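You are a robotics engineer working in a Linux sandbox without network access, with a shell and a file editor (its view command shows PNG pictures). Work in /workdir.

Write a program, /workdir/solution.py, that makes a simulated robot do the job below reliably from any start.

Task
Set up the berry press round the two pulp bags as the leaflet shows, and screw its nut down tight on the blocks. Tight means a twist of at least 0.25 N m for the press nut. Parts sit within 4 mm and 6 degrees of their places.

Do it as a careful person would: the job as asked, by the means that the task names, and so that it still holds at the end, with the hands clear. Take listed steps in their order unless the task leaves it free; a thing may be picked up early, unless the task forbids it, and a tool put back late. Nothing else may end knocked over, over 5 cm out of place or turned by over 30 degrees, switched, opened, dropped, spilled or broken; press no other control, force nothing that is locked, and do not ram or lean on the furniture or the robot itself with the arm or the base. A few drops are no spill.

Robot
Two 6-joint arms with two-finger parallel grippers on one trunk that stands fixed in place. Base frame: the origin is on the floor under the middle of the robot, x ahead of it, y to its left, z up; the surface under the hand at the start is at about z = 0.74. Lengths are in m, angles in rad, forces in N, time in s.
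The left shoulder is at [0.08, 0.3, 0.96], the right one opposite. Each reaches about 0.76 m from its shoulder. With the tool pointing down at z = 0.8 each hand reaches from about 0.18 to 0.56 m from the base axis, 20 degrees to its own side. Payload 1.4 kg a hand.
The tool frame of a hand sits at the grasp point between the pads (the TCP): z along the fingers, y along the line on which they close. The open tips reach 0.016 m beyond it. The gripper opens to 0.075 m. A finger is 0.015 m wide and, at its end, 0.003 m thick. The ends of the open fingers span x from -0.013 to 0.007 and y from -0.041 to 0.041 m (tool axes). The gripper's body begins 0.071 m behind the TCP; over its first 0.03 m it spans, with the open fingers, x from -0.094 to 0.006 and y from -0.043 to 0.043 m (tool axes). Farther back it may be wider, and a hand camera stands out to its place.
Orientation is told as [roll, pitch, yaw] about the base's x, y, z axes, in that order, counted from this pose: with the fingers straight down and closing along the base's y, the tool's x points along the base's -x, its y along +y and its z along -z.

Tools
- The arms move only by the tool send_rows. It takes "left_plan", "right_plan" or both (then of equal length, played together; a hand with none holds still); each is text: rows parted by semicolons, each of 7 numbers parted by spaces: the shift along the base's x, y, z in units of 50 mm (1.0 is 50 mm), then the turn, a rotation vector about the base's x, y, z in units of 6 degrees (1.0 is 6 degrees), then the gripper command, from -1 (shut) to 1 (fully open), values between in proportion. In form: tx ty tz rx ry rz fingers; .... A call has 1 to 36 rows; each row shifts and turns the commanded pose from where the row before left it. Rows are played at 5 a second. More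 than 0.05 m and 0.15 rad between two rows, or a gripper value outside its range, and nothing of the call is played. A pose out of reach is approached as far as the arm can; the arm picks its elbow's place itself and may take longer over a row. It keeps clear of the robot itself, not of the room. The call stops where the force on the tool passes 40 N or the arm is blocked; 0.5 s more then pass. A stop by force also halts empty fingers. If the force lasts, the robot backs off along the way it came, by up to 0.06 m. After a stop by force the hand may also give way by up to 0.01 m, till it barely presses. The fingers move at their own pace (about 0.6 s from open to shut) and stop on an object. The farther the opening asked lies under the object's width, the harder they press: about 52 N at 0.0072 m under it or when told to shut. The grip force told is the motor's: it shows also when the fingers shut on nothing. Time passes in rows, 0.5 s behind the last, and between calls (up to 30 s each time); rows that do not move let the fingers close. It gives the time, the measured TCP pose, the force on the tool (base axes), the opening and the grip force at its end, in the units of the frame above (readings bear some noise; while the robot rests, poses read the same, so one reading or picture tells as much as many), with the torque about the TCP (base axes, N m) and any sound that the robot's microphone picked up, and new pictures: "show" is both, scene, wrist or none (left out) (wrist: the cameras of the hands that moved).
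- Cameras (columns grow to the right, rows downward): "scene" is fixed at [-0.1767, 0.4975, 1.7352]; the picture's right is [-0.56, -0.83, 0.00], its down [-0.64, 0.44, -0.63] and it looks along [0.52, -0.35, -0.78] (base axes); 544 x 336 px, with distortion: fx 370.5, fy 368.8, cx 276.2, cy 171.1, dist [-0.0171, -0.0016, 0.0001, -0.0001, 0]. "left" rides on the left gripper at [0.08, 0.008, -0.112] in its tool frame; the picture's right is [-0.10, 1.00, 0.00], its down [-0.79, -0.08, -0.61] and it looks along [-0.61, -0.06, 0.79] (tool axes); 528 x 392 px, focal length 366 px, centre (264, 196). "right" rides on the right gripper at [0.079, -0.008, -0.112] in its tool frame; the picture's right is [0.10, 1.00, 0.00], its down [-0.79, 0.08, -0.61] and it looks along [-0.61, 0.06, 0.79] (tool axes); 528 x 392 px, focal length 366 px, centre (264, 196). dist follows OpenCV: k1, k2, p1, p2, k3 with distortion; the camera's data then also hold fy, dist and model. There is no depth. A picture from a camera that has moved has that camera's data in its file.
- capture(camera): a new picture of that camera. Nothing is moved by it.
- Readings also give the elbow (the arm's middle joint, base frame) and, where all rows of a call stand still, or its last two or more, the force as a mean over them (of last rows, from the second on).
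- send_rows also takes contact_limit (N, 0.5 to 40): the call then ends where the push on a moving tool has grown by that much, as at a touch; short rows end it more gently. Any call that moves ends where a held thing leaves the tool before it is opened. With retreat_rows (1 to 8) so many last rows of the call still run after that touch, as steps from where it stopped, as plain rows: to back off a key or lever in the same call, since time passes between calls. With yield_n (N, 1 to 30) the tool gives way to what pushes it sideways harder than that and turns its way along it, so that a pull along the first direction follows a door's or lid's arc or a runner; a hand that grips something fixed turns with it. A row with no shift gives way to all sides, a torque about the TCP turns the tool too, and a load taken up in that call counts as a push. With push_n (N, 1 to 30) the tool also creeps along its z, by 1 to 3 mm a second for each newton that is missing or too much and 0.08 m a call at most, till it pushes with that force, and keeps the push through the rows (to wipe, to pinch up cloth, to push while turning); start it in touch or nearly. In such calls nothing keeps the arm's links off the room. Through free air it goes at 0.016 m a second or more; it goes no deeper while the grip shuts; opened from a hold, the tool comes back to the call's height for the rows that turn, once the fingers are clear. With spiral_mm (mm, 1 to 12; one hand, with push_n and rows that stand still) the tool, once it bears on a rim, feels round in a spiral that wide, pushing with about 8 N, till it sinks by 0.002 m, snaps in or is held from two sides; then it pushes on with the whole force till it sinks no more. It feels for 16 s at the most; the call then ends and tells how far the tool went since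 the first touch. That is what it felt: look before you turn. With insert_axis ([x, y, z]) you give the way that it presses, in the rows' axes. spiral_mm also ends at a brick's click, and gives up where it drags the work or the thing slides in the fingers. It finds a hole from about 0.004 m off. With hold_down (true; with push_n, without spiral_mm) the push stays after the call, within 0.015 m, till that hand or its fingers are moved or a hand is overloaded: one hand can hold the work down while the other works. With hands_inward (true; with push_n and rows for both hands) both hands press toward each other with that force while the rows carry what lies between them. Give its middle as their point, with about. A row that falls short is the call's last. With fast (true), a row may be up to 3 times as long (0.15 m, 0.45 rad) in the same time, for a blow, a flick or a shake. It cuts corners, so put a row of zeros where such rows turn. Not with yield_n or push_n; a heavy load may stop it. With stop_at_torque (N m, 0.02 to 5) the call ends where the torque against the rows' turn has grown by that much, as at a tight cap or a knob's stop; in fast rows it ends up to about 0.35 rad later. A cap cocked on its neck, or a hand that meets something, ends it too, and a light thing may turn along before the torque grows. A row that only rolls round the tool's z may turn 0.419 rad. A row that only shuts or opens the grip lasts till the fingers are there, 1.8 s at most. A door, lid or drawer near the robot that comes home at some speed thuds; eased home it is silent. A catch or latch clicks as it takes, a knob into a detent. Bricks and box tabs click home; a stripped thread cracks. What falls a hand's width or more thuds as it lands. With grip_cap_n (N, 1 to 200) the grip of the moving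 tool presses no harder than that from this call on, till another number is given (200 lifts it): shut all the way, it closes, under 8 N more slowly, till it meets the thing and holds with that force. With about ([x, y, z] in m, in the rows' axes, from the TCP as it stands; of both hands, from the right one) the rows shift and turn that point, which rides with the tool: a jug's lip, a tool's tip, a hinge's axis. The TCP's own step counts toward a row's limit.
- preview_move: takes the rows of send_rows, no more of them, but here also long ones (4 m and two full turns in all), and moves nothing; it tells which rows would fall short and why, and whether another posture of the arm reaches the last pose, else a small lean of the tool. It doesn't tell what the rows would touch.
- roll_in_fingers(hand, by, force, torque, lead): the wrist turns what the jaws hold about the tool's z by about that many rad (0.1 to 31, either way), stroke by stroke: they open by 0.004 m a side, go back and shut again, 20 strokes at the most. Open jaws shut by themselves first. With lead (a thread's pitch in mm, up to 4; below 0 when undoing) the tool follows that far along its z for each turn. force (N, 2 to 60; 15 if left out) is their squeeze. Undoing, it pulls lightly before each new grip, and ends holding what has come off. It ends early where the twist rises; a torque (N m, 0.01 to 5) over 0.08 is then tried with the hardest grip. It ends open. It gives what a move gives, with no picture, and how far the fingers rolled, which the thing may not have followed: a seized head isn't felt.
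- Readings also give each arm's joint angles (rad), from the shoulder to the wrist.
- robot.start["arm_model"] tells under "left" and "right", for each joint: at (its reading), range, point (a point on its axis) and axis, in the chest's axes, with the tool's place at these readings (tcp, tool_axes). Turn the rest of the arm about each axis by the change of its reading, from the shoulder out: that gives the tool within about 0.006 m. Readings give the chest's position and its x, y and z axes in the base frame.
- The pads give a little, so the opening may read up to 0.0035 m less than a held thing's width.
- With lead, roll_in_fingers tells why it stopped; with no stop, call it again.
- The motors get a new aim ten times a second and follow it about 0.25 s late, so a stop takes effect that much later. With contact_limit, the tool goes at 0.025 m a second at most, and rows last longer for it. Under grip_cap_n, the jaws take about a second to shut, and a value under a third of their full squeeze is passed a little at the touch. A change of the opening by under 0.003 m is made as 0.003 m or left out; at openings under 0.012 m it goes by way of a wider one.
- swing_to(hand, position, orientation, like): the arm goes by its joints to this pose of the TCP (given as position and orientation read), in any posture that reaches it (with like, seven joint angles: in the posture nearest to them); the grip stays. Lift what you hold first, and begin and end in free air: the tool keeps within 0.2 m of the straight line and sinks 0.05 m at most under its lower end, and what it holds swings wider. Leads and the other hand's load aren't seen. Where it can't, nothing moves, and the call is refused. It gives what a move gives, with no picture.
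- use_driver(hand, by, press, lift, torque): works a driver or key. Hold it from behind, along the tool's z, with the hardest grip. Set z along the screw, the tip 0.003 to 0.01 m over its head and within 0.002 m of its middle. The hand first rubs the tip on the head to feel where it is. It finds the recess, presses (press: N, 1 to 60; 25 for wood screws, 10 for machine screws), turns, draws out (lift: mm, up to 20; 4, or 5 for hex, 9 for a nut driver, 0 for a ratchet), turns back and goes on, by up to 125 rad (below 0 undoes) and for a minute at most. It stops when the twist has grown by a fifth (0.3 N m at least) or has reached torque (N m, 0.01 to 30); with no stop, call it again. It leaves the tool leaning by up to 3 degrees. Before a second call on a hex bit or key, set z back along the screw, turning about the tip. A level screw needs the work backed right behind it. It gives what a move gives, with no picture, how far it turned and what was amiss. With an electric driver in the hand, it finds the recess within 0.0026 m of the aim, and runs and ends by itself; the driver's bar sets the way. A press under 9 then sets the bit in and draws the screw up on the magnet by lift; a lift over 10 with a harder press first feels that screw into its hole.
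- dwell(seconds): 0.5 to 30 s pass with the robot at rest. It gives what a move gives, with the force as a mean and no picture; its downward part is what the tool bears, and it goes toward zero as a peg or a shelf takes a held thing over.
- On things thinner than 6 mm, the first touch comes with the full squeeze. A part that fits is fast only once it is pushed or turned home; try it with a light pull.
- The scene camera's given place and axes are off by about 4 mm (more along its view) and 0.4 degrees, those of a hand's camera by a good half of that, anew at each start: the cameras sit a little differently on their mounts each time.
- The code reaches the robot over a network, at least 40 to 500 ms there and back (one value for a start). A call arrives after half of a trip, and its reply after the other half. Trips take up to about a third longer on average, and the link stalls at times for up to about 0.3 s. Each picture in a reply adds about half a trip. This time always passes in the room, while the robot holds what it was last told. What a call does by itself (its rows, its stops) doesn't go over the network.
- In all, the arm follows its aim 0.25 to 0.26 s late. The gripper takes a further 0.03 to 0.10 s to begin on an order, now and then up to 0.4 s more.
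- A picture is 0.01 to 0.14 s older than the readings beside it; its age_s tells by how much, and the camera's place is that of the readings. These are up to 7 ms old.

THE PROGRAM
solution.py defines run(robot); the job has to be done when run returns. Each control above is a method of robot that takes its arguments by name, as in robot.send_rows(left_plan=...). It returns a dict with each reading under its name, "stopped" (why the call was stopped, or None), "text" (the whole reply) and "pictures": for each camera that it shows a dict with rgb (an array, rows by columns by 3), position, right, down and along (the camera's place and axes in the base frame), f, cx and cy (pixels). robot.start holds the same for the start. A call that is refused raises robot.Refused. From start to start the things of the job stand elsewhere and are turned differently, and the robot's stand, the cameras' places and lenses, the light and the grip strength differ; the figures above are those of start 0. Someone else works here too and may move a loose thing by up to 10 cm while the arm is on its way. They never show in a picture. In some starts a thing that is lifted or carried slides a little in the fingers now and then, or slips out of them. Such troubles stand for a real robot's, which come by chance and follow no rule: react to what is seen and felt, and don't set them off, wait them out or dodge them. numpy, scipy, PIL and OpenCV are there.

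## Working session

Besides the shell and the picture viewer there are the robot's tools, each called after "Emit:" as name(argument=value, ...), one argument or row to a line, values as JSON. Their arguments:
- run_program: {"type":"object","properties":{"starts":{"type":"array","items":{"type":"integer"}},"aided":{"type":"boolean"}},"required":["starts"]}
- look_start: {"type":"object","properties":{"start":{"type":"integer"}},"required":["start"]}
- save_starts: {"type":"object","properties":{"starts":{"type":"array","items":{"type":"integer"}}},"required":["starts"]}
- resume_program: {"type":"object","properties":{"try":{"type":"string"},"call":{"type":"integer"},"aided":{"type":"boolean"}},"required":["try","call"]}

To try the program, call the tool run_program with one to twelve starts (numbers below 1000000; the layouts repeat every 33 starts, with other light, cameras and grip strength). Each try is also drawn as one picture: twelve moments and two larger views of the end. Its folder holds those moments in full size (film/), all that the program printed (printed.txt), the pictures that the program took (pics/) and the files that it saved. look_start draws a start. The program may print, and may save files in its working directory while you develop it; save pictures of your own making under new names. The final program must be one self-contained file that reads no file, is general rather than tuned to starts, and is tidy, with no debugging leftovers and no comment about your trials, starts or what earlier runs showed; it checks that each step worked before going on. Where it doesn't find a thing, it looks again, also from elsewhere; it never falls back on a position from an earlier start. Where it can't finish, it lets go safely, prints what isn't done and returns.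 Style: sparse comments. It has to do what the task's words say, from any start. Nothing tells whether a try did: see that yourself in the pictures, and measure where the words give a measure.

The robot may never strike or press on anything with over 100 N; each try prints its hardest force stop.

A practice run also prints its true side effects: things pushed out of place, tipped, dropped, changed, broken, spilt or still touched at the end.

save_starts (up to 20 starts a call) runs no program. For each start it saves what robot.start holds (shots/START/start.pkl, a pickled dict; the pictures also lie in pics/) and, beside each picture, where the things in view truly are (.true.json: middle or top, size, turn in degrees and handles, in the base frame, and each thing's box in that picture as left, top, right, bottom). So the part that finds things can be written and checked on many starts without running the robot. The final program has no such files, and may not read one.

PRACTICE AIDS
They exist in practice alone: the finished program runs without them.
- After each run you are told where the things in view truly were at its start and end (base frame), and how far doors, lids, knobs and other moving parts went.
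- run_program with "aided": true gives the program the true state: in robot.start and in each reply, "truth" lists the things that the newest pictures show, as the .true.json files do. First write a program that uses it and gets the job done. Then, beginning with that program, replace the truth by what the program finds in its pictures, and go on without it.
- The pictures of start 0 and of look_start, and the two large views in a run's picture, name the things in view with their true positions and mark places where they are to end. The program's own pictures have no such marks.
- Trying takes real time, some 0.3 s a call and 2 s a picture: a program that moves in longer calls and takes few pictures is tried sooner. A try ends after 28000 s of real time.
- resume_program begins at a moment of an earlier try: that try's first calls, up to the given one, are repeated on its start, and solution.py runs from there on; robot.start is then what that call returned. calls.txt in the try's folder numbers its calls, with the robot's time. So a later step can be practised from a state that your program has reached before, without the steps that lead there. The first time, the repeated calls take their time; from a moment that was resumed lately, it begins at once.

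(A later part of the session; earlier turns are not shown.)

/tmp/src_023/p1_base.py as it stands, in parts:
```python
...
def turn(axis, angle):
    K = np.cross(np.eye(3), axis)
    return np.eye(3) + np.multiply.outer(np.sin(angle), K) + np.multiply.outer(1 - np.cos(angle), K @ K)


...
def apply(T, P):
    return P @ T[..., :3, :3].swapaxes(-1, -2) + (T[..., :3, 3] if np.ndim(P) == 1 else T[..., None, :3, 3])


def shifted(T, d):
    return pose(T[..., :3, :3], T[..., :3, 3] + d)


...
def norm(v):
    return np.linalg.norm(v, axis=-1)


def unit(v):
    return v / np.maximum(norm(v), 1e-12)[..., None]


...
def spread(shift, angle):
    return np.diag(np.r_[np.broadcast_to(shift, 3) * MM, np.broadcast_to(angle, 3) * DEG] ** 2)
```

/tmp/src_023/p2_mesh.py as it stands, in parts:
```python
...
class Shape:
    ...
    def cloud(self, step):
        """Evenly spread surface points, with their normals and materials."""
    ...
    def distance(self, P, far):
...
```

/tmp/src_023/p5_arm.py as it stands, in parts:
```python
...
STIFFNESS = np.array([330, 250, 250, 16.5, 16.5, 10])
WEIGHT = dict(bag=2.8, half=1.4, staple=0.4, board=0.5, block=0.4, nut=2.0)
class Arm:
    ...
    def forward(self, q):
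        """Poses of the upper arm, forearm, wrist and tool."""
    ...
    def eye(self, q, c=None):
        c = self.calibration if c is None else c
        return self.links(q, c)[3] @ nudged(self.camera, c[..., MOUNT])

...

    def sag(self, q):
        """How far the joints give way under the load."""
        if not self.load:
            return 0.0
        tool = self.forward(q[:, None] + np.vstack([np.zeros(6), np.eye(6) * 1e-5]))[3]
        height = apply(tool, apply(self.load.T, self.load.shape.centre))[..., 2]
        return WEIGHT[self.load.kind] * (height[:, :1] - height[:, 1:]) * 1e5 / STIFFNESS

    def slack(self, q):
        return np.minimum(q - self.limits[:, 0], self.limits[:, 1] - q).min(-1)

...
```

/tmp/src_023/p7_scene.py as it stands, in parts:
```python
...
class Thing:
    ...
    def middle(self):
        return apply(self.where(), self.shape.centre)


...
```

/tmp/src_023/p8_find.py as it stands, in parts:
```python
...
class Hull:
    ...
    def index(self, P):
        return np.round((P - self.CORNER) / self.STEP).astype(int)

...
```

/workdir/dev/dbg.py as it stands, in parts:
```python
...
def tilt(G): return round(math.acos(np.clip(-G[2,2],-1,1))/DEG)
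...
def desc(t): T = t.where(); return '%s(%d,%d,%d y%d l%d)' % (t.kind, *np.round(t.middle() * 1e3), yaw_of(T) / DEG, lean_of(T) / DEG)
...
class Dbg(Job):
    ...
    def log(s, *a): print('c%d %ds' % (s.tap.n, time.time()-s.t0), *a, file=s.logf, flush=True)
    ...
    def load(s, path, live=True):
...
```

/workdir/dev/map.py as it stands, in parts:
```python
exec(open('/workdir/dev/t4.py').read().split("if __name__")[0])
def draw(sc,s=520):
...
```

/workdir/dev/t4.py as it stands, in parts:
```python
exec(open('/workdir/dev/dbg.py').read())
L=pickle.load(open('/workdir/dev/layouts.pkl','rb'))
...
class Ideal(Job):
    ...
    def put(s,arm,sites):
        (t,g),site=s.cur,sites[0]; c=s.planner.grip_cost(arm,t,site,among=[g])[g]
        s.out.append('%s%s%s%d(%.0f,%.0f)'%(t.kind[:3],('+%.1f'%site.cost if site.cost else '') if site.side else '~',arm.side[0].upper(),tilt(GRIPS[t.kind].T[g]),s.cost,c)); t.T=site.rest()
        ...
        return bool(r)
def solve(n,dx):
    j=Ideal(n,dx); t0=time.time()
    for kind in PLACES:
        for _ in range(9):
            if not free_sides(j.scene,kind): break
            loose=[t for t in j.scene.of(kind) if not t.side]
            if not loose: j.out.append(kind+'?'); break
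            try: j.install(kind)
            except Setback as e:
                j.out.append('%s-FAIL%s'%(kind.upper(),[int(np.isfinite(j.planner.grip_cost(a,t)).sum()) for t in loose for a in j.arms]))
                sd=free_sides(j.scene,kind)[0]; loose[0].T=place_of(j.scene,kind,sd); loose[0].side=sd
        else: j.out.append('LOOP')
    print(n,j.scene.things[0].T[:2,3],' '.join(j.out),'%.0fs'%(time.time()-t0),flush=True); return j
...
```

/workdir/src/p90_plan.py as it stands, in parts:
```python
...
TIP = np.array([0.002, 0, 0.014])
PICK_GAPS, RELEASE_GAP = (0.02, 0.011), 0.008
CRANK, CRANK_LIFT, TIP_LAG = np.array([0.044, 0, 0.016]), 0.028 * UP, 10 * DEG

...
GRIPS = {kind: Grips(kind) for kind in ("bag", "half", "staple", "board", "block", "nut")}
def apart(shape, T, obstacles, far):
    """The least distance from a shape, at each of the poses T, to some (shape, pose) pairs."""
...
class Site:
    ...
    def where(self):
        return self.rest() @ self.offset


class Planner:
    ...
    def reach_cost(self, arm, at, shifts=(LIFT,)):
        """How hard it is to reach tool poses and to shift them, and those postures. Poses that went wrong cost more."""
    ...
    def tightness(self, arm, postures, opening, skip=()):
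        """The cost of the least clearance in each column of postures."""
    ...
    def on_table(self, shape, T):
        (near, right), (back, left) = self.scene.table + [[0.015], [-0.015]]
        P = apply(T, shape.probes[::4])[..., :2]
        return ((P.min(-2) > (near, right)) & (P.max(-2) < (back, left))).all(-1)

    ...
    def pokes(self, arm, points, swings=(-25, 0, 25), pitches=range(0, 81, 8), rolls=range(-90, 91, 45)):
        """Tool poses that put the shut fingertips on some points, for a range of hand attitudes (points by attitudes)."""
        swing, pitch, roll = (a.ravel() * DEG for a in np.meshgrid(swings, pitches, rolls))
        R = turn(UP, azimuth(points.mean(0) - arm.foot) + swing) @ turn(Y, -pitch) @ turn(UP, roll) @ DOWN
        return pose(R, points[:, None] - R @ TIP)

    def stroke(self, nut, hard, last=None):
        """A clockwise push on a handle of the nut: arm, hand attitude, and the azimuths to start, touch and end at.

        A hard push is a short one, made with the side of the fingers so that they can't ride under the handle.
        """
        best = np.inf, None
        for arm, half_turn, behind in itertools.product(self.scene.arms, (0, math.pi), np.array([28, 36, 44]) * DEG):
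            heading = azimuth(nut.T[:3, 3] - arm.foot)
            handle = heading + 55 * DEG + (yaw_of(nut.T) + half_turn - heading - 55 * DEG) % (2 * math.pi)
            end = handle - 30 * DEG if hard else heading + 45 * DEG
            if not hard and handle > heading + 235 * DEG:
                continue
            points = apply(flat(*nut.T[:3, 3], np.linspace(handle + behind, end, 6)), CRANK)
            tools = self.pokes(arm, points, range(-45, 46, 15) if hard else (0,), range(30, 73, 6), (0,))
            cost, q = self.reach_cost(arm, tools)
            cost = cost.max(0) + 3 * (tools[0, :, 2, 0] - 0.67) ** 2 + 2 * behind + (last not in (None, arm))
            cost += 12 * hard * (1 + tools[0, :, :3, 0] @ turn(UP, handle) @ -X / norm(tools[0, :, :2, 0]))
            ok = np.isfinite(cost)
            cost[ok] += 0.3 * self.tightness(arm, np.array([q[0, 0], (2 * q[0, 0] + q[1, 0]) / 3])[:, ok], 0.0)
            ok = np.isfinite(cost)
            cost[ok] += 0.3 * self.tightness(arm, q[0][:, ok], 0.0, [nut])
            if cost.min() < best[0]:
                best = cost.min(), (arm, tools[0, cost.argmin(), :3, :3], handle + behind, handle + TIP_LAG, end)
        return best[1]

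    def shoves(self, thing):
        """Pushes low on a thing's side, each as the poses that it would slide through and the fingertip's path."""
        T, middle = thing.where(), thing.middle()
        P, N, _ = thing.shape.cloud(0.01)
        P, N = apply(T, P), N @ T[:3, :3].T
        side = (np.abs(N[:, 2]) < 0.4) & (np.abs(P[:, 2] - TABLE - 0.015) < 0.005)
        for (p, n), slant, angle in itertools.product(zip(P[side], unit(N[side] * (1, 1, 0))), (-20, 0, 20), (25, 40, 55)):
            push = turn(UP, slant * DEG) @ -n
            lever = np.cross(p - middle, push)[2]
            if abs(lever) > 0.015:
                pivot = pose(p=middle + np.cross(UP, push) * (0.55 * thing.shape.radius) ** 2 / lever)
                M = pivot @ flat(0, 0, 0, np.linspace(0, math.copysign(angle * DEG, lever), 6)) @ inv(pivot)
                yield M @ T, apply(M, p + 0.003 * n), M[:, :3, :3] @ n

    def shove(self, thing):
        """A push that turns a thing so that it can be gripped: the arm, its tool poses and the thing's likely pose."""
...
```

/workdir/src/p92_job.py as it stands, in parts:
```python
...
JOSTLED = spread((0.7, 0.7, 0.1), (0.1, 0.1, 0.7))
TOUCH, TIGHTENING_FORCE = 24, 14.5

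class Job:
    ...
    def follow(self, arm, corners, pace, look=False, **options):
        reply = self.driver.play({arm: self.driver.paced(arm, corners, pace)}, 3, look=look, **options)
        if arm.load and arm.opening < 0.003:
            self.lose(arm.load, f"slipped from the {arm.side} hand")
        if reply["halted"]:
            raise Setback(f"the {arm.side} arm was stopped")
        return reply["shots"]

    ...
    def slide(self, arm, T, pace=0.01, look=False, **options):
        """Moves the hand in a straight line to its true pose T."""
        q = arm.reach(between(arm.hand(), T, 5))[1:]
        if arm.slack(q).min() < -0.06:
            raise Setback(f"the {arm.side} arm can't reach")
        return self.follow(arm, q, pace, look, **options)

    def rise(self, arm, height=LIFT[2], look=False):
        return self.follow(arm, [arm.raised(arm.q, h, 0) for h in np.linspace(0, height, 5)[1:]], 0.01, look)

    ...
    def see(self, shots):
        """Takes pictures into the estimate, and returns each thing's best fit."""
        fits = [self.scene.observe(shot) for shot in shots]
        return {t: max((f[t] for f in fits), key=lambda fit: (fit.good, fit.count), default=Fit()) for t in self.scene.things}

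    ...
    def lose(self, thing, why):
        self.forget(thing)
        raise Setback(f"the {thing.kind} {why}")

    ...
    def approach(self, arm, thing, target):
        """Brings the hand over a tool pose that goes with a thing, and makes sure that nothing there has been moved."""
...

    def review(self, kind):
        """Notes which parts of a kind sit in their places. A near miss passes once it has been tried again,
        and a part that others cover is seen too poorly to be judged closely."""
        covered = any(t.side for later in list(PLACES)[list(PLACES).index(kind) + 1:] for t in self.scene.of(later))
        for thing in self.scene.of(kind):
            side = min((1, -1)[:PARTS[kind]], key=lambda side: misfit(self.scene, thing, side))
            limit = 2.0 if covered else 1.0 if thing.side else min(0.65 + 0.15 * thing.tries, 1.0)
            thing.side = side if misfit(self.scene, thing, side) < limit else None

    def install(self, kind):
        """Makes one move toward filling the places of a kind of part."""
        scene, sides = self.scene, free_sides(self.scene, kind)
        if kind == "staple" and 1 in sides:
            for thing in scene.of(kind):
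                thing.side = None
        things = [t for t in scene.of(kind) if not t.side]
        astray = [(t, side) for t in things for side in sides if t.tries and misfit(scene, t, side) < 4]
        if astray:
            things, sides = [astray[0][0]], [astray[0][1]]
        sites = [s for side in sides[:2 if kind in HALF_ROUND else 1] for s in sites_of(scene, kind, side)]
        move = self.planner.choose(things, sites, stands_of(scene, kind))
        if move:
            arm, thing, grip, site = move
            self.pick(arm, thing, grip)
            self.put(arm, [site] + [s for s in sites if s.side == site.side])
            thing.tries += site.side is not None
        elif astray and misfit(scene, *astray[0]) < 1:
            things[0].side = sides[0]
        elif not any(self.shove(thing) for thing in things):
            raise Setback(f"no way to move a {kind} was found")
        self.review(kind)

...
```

View /workdir/v/a.png

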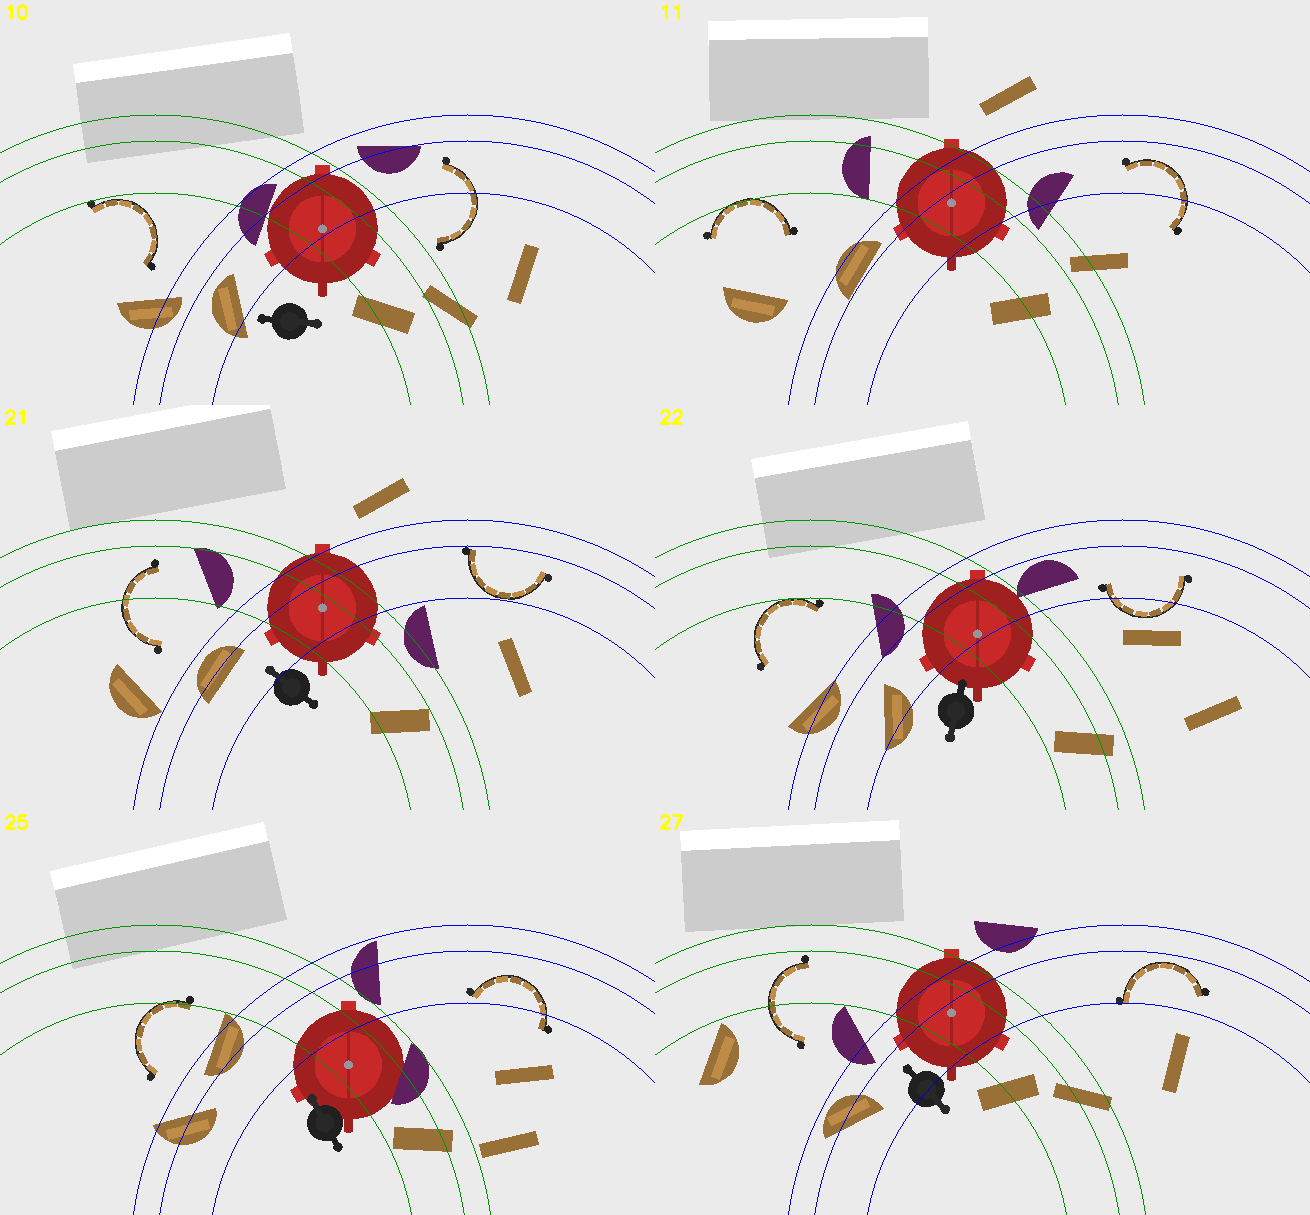

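```bash
cd /workdir; cat > dev/ed.py <<'E'
def sub(p, a, b, n=1):
    p='/workdir/'+p; s=open(p).read(); assert s.count(a)>=1, (p,a); open(p,'w').write(s.replace(a,b) if n==0 else s.replace(a,b,n))
def cut(p, a, b, new):
    p='/workdir/'+p; s=open(p).read(); i=s.index(a); k=s.index(b,i) if b else len(s); open(p,'w').write(s[:i]+new+s[k:])
E
cp src/p90_plan.py /tmp/p90_with_shove.py; cp src/p92_job.py /tmp/p92_with_shove.py; python3 - <<'E'
exec(open('/workdir/dev/ed.py').read())
cut('src/p5_arm.py','    def sag(','    def slack','''    def give(self, q, point, force):
        """How far the joints give way to a downward force at a point of the tool."""
        height = apply(self.forward(q[:, None] + np.vstack([np.zeros(6), np.eye(6) * 1e-5]))[3], point)[..., 2]
        return force * (height[:, :1] - height[:, 1:]) * 1e5 / STIFFNESS

    def sag(self, q):
        return self.give(q, apply(self.load.T, self.load.shape.centre), WEIGHT[self.load.kind]) if self.load else 0.0

''')
cut('src/p90_plan.py','    def shoves',None,'''    def drags(self, thing):
        """Clear slides over the table that bring a thing better into reach, as (rough cost, shift), the best first."""
        T, grips, obstacles = thing.where(), GRIPS[thing.kind], self.obstacles([thing])
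        least = min(apart(thing.shape, T[None], obstacles, 0.02)[0] - 0.002, 0.012)
        tools, options = T @ grips.T[np.argsort(grips.cost * self.rng.random(len(grips.T)))[:100]], []
        for direction in turn(UP, np.arange(0, 360, 15) * DEG) @ X:
            for length in np.arange(0.015, 0.25, 0.015):
                S = shifted(T, length * direction)
                room = apart(thing.shape, S[None], obstacles, 0.04)[0]
                if room < least or not self.on_table(thing.shape, S):
                    break
                if length > 0.04:
                    reach = np.min([self.reach_cost(arm, shifted(tools, length * direction))[0] for arm in self.scene.arms], 0)
                    far = min(norm(S[:2, 3] - arm.foot[:2]) for arm in self.scene.arms)
                    options.append((2 * np.minimum(reach, 2).mean() + 15 * max(far - 0.5, 0) + 4 * length - 40 * room, length * direction))
        return sorted(options, key=lambda option: option[0])

    def drag(self, thing):
        """A fingertip pressed on a thing's top and drawn along: the arm, the tool's first pose and its shift."""
        T, best = thing.where(), (np.inf, None)
        P, N, _ = thing.shape.cloud(0.008)
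        P, up = apply(T, P), N @ T[2, :3]
        top = P[(up > 0.9) & (P[:, 2] > P[:, 2].max() - 0.002)]
        top = top.mean(0) + 0.6 * (top - top.mean(0))
        top = top[thing.shape.distance(apply(inv(T), top), 0.01) < 0.002]
        base = cv2.convexHull(np.float32(P[P[:, 2] < P[:, 2].min() + 0.002, :2]))
        for rough, shift in self.drags(thing)[:40] if len(top) else ():
            if rough > best[0] - 0.2:
                break
            pressure = 0.7 * top + 0.3 * thing.middle() + SLIDING_FRICTION * (top[0, 2] - TABLE) * unit(shift)
            tipping = np.maximum(0.005 - np.array([cv2.pointPolygonTest(base, tuple(p[:2]), True) for p in pressure]), 0)
            awkward = 200 * tipping + 20 * np.abs(np.cross(top - thing.middle(), unit(shift))[:, 2])
            for arm, k in itertools.product(self.scene.arms, np.argsort(awkward)[:2]):
                tools = self.pokes(arm, top[k] + np.linspace(0, 1, 6)[:, None] * shift, pitches=range(8, 65, 8))
                cost, q = self.reach_cost(arm, tools)
                cost = cost.max(0) + rough + awkward[k] + 0.5 * (1 + tools[0, :, 2, 2])
                ok = cost < best[0]
                cost[ok] += self.tightness(arm, np.concatenate([q[0], q[1, ::5]])[:, ok], 0.0, [thing])
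                best = min(best, (cost.min(), (arm, tools[0, cost.argmin()], shift)), key=lambda option: option[0])
        return best[1]
''')
sub('src/p90_plan.py','CRANK, CRANK_LIFT','SLIDING_FRICTION = 0.6\nCRANK, CRANK_LIFT')
cut('src/p92_job.py','    def shove','    def review','''    def drag(self, thing):
        """Draws a thing that can't be gripped where it lies to a better place."""
        plan = self.planner.drag(thing)
        if plan:
            arm, tool, shift = plan
            on_top, arm.asked = inv(thing.T) @ tool, 0
            self.approach(arm, thing, lambda: thing.T @ on_top)
            self.slide(arm, shifted(thing.T @ on_top, 0.004 * UP), 0.007, free=False)
            q = arm.reach(shifted(thing.T @ on_top, np.linspace(0, 1, 9)[:, None] * shift))
            pressed = q + arm.give(q, TIP, DRAG_FORCE + WEIGHT[thing.kind])
            self.follow(arm, pressed, 0.007, free=False)
            self.scene.put(thing, shifted(thing.T, shift), spread((6, 6, 0.3), (0.3, 0.3, 12)))
            if not self.see(self.rise(arm, 0.06, True))[thing].good:
                self.lose(thing, "did not come along")
        return bool(plan)

''')
sub('src/p92_job.py','self.shove(thing)','self.drag(thing)')
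sub('src/p92_job.py','TOUCH, TIGHTENING_FORCE = 24, 14.5','TOUCH, DRAG_FORCE, TIGHTENING_FORCE = 24, 5, 14.5')
cut('dev/dbg.py','    def shove','    def stroke','''    def drag(s, thing):
        s.focus = thing; s.log('SHOVE', desc(thing)); r = super().drag(thing); s.log('SHOVED', r, desc(thing)); return r
''')
cut('dev/t4.py','    def shove','def solve','''    def drag(s,t):
        t0=time.time(); r=s.planner.drag(t)
        if r: s.out.append('DRAG%s(%d,%d,tilt%d,%.0fs)'%(r[0].side[0],*r[2][:2]*1e3,tilt(r[1]),time.time()-t0)); t.T=shifted(t.T,r[2])
        return bool(r)
''')
sub('dev/t4.py','for kind in PLACES:','for kind in os.environ.get("KINDS"," ".join(PLACES)).split():')
E
export OMP_NUM_THREADS=1 OPENBLAS_NUM_THREADS=1; KINDS=bag python3 dev/t4.py 4 10 22 27 12 26 & python3 dev/t4.py 4 11 21; wait
```

```text
10 [ 0.49 -0.02] bagL49(8,0) DRAGr(-103,-60,tilt24,1s) bag~R0(0,0) bagL49(2,1) 10s
22 [ 0.49 -0.02] bagR49(3,0) DRAGr(-240,0,tilt16,2s) bagL49(2,1) 6s
27 [0.54 0.03] bagR49(3,0) DRAGr(-207,-120,tilt48,1s) bag~R0(0,0) bagL49(2,1) 5s
12 [ 0.49 -0.12] bagL49(3,0) DRAGr(-95,-95,tilt32,1s) bag~R28(0,0) bagR49(3,0) 5s
11 [0.54 0.03] bagL49(3,0) bag~R14(0,0) bagL49(2,1) halR28(0,0) halL21(1,0) staL48(2,0) staL16(1,0) boaL56(1,1) boa~L0(0,0) boaR56(1,0) blo+2.4R21(1,3) DRAGr(-207,-120,tilt64,1s) bloR35(2,1) nut? 37s
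26 [ 0.54 -0.07] bagR42(3,0) DRAGr(0,-45,tilt32,1s) DRAGr(0,45,tilt32,1s) DRAGr(0,-45,tilt32,1s) DRAGr(0,45,tilt32,1s) DRAGr(0,-45,tilt32,1s) DRAGr(0,45,tilt32,1s) DRAGr(0,-45,tilt32,1s) DRAGr(0,45,tilt32,1s) LOOP 13s
21 [ 0.54 -0.02] bagR49(3,0) bagL49(2,1) halL28(0,0) halR28(1,0) sta+1.4R40(3,2) staR16(1,0) boaL56(1,1) boa~L0(0,0) boaR56(1,0) blo+2.4R28(1,3) DRAGr(-207,-120,tilt64,1s) bloR35(1,0) nutR35(1,0) 37s
```

```bash
cd /workdir; ls; wc -l src/*.py; cat src/p1_base.py src/p3_shapes.py
```

```text
dev
pics
runs
shots
solution.py
src
start0
v
  111 src/p1_base.py
  168 src/p2_mesh.py
  107 src/p3_shapes.py
   80 src/p4_view.py
  114 src/p5_arm.py
   92 src/p6_drive.py
  179 src/p7_scene.py
  152 src/p8_find.py
  344 src/p90_plan.py
   72 src/p91_goals.py
  400 src/p92_job.py
 1819 total
"""Sets up the berry press as its leaflet shows, and screws the nut down.

Models of the parts are matched to the edges in the wrist pictures. One Kalman filter keeps the parts' poses
and the arms' calibration, and every grip and path is chosen by checking reach and clearance against them.
"""
import itertools
import math

import cv2
import numpy as np
from scipy.linalg import block_diag
from scipy.spatial import cKDTree
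from scipy.spatial.transform import Rotation

MM = 1e-3
DEG = math.pi / 180
TABLE = 0.74
SIDES = ("left", "right")
X, Y, UP = np.eye(3)
DOWN = np.diag([-1.0, 1.0, -1.0])


class Setback(Exception):
    """A step went wrong in a way that a fresh look and a new try may mend."""


# ---------------------------------------------------------------- geometry

def rot(v):
    v = np.array(v, float)
    return Rotation.from_rotvec(v.reshape(-1, 3)).as_matrix().reshape(v.shape + (3,))


def turn(axis, angle):
    K = np.cross(np.eye(3), axis)
    return np.eye(3) + np.multiply.outer(np.sin(angle), K) + np.multiply.outer(1 - np.cos(angle), K @ K)


def rotvec(R):
    return Rotation.from_matrix(R.reshape(-1, 3, 3)).as_rotvec().reshape(R.shape[:-1])


def pose(R=np.eye(3), p=(0, 0, 0)):
    T = np.zeros(np.broadcast_shapes(R.shape[:-2], np.shape(p)[:-1]) + (4, 4))
    T[..., :3, :3], T[..., :3, 3], T[..., 3, 3] = R, p, 1
    return T


def flat(x, y, z, yaw=0.0):
    return pose(turn(UP, yaw), np.stack(np.broadcast_arrays(x, y, z), -1))


def inv(T):
    R = T[..., :3, :3].swapaxes(-1, -2)
    return pose(R, -(R @ T[..., :3, 3:])[..., 0])


def apply(T, P):
    return P @ T[..., :3, :3].swapaxes(-1, -2) + (T[..., :3, 3] if np.ndim(P) == 1 else T[..., None, :3, 3])


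def shifted(T, d):
    return pose(T[..., :3, :3], T[..., :3, 3] + d)


def nudged(T, d):
    return pose(rot(d[..., 3:]) @ T[..., :3, :3], T[..., :3, 3] + d[..., :3])


def gap(A, B):
    """The shift and turn that take pose A to pose B."""
    return np.concatenate([B[..., :3, 3] - A[..., :3, 3], rotvec(B[..., :3, :3] @ A[..., :3, :3].swapaxes(-1, -2))], -1)


def between(A, B, count):
    return nudged(A, np.linspace(0, 1, count)[:, None] * gap(A, B))


def azimuth(v):
    return math.atan2(v[1], v[0])


def yaw_of(T):
    return azimuth(T[:, 0])


def lean_of(T):
    return math.acos(np.clip(T[2, 2], -1, 1))


def wrap(a):
    return (a + math.pi) % (2 * math.pi) - math.pi


def norm(v):
    return np.linalg.norm(v, axis=-1)


def unit(v):
    return v / np.maximum(norm(v), 1e-12)[..., None]


def carried(arm):
    """Takes a twist about one point to the same twist about a point `arm` away."""
    A = np.eye(6)
    A[:3, 3:] = np.cross(arm, np.eye(3))
    return A


def spread(shift, angle):
    return np.diag(np.r_[np.broadcast_to(shift, 3) * MM, np.broadcast_to(angle, 3) * DEG] ** 2)


# ---------------------------------------------------------------- the things (mm)
# Half-round parts have their origin at the middle of their circle and bulge toward +x.

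FLOOR, PLATFORM, SPINDLE_TOP = 38.5, 42.2, 193.0
BAG_HEIGHT, BOARD_HEIGHT, BLOCK_HEIGHT = 62.0, 36.0, 26.0
SOCKET = np.array([11.5, 83.2, 79.5])
STAVES = (np.arange(8) - 3.5) * 22.0
SEATS = (-33, 33)
CORNERS = [(x, y, *(0, 0.6)[::k * x * y]) for x, y in ((1, 1), (-1, 1), (-1, -1), (1, -1)) for k in (1, -1)]
HANDLE_HEIGHT = 26.2


def segment(radius, chord, z):
    a = np.linspace(-1, 1, 17) * math.acos(chord / radius)
    return np.c_[radius * np.cos(a), radius * np.sin(a), np.full(17, z)]


def press_solids():
    yield lathe([(97.2, 34.2), (105.1, 54), (100.9, 54), (100.7, FLOOR)], 48), RED
    yield lathe([(63.8, FLOOR), (63.8, PLATFORM)], 40), RED
    yield box(-81.5, 81.5, -1.2, 1.2, FLOOR, 47.8), RED
    yield lathe([(7.5, PLATFORM), (7.5, SPINDLE_TOP - 4), (5.6, SPINDLE_TOP)], 16), STEEL
    yield moved(lathe([(7.8, 0), (7.8, 24.7)], 16), (-103.8, 0, 38.8), (0, -106, 0)), RED
    for a in (0, 120, 240):
        yield moved(box(78, 121.1, -13.9, 13.9, 0, 6.4), degrees=(0, 0, a)), RED
        yield moved(box(78, 88.4, -10.9, 10.9, 6.4, 34.2), degrees=(0, 0, a)), RED


def bag_solids():
    profile = [(7, 0.3), (3, 6), (0.8, 14), (0, 28), (0.2, 42), (1.2, 52), (3, 58), (9, BAG_HEIGHT)]
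    yield np.array([segment(62.1 - inset, 9.9 + inset, z) for inset, z in profile]), PURPLE


def half_solids():
    for a in STAVES:
        yield moved(box(66.2, 74.8, -10.5, 10.5, 0.5, 94.7), degrees=(0, 0, a)), WOOD
    for z in (14.2, 66.3):
        section = np.array([(74.8, 0, z), (77.7, 0, z), (77.7, 0, z + 12.1), (74.8, 0, z + 12.1)])
        yield np.array([moved(section, degrees=(0, 0, a)) for a in np.linspace(-85.4, 85.4, 17)]), DARK
    for sign in (-1, 1):
        yield moved(lathe([(6.8, -19.8), (6.8, 0), (4.6, 0), (4.6, -19)], 16), SOCKET * (1, sign, 1)), DARK


def board_solids():
    yield np.array([segment(63.1, 8.9, z) for z in (0.5, 14)]), WOOD
    yield box(25.4, 42.6, -40.7, 40.7, 14, 35.8), WOOD


def staple_solids():
    yield np.array([[(x * (16.8 - d - a), y * (5.1 - d - b), z) for x, y, a, b in CORNERS]
                    for d, z in ((0.6, 25), (0, 25.6), (0, 42.7), (0.6, 43.3))]), BRASS
    for x in (-11.1, 11.1):
        yield moved(lathe([(1.15, 0.15), (2.6, 4.2), (2.6, 25)], 10), (x, 0, 0)), STEEL


def nut_solids():
    yield lathe([(34.1, 0.3), (34.1, 5.9)], 32), DARK
    yield lathe([(16.9, 5.9), (16.9, 36), (8.2, 36), (8.2, 7)], 24), DARK
    ball = [(8.3 * math.cos(a * DEG), 53 + 8.3 * math.sin(a * DEG)) for a in (-25, 0, 25, 50, 75)]
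    for a in (-90, 90):
        yield moved(lathe([(5, 16), (5, 46.4)] + ball, 12), (0, 0, HANDLE_HEIGHT), (0, a, 0)), DARK


def holder_solids(loaded):
    yield box(-55.9, 55.9, -20, 20, 0.4, 27.9), WOOD
    for x in SEATS if loaded else ():
        yield box(x - 16.3, x + 16.3, -4.4, 4.4, 28, 47.8), BRASS


def leaflet_solids():
    yield np.array([[(x, -96, 3), (x, -93, 2), (x, 58, 263), (x, 55, 265)] for x in (-210, 210)], float), WHITE
    yield box(-210, 210, -94, 96, 0, 3), WHITE


def finger_solids(sign):
    rings = [(16, 7.5, -3, 0.2, 2), (6, 7.5, -12, 0, 4), (-12, 7.5, -25, 0.5, 7), (-40, 8, -52, 2.5, 18),
             (-53, 8.5, -74, 3.6, 23), (-62, 8.5, -92, 3.8, 23)]
    yield np.array([[(a, c, z), (a, d, z), (b, d, z), (b, c, z)] for z, a, b, c, d in rings]) * (1, sign, 1), DARK
    yield box(-92, 9, -36, 24, -72, -60) * (1, sign, 1), UNSEEN


def palm_solids():
    yield box(-94, 6, -44, 44, -88, -71), UNSEEN
    yield box(-92, -70, -16, 16, -112, -88), UNSEEN
    yield moved(lathe([(30, -192), (30, -88)], 12), (-44, 0, 0)), UNSEEN


def camera_solids(sign):
    yield moved(box(-16, 80, -4, 4, -126, -118), degrees=(0, 0, sign * 5)), UNSEEN
    yield moved(moved(box(-11, 11, -11, 11, -11, 11), degrees=(0, -37.7, 0)), (88, 0, -122), (0, 0, sign * 5.7)), UNSEEN


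def wrist_solids():
    yield moved(lathe([(33, 30), (33, 90)], 12), degrees=(0, 90, 0)), UNSEEN
    yield box(-35, 50, -38, 38, 30, 105), UNSEEN


SHAPES = {name: Shape(solids) for name, solids in dict(
    press=press_solids(), bag=bag_solids(), half=half_solids(), board=board_solids(), staple=staple_solids(),
    nut=nut_solids(), block=[(box(-54.8, 54.8, -12.8, 12.8, 0.5, 25.8), WOOD)], holder=holder_solids(False),
    loaded_holder=holder_solids(True), leaflet=leaflet_solids(),
    finger_a=finger_solids(1), finger_b=finger_solids(-1), palm=palm_solids(),
    left_camera=camera_solids(1), right_camera=camera_solids(-1), wrist=wrist_solids(),
    link=[(lathe([(42, -35), (42, 50), (34, 90), (34, 250)], 10), UNSEEN)],
    shelf=[(box(-80, 160, -430, 430, 830, 890), UNSEEN)]).items()}
```

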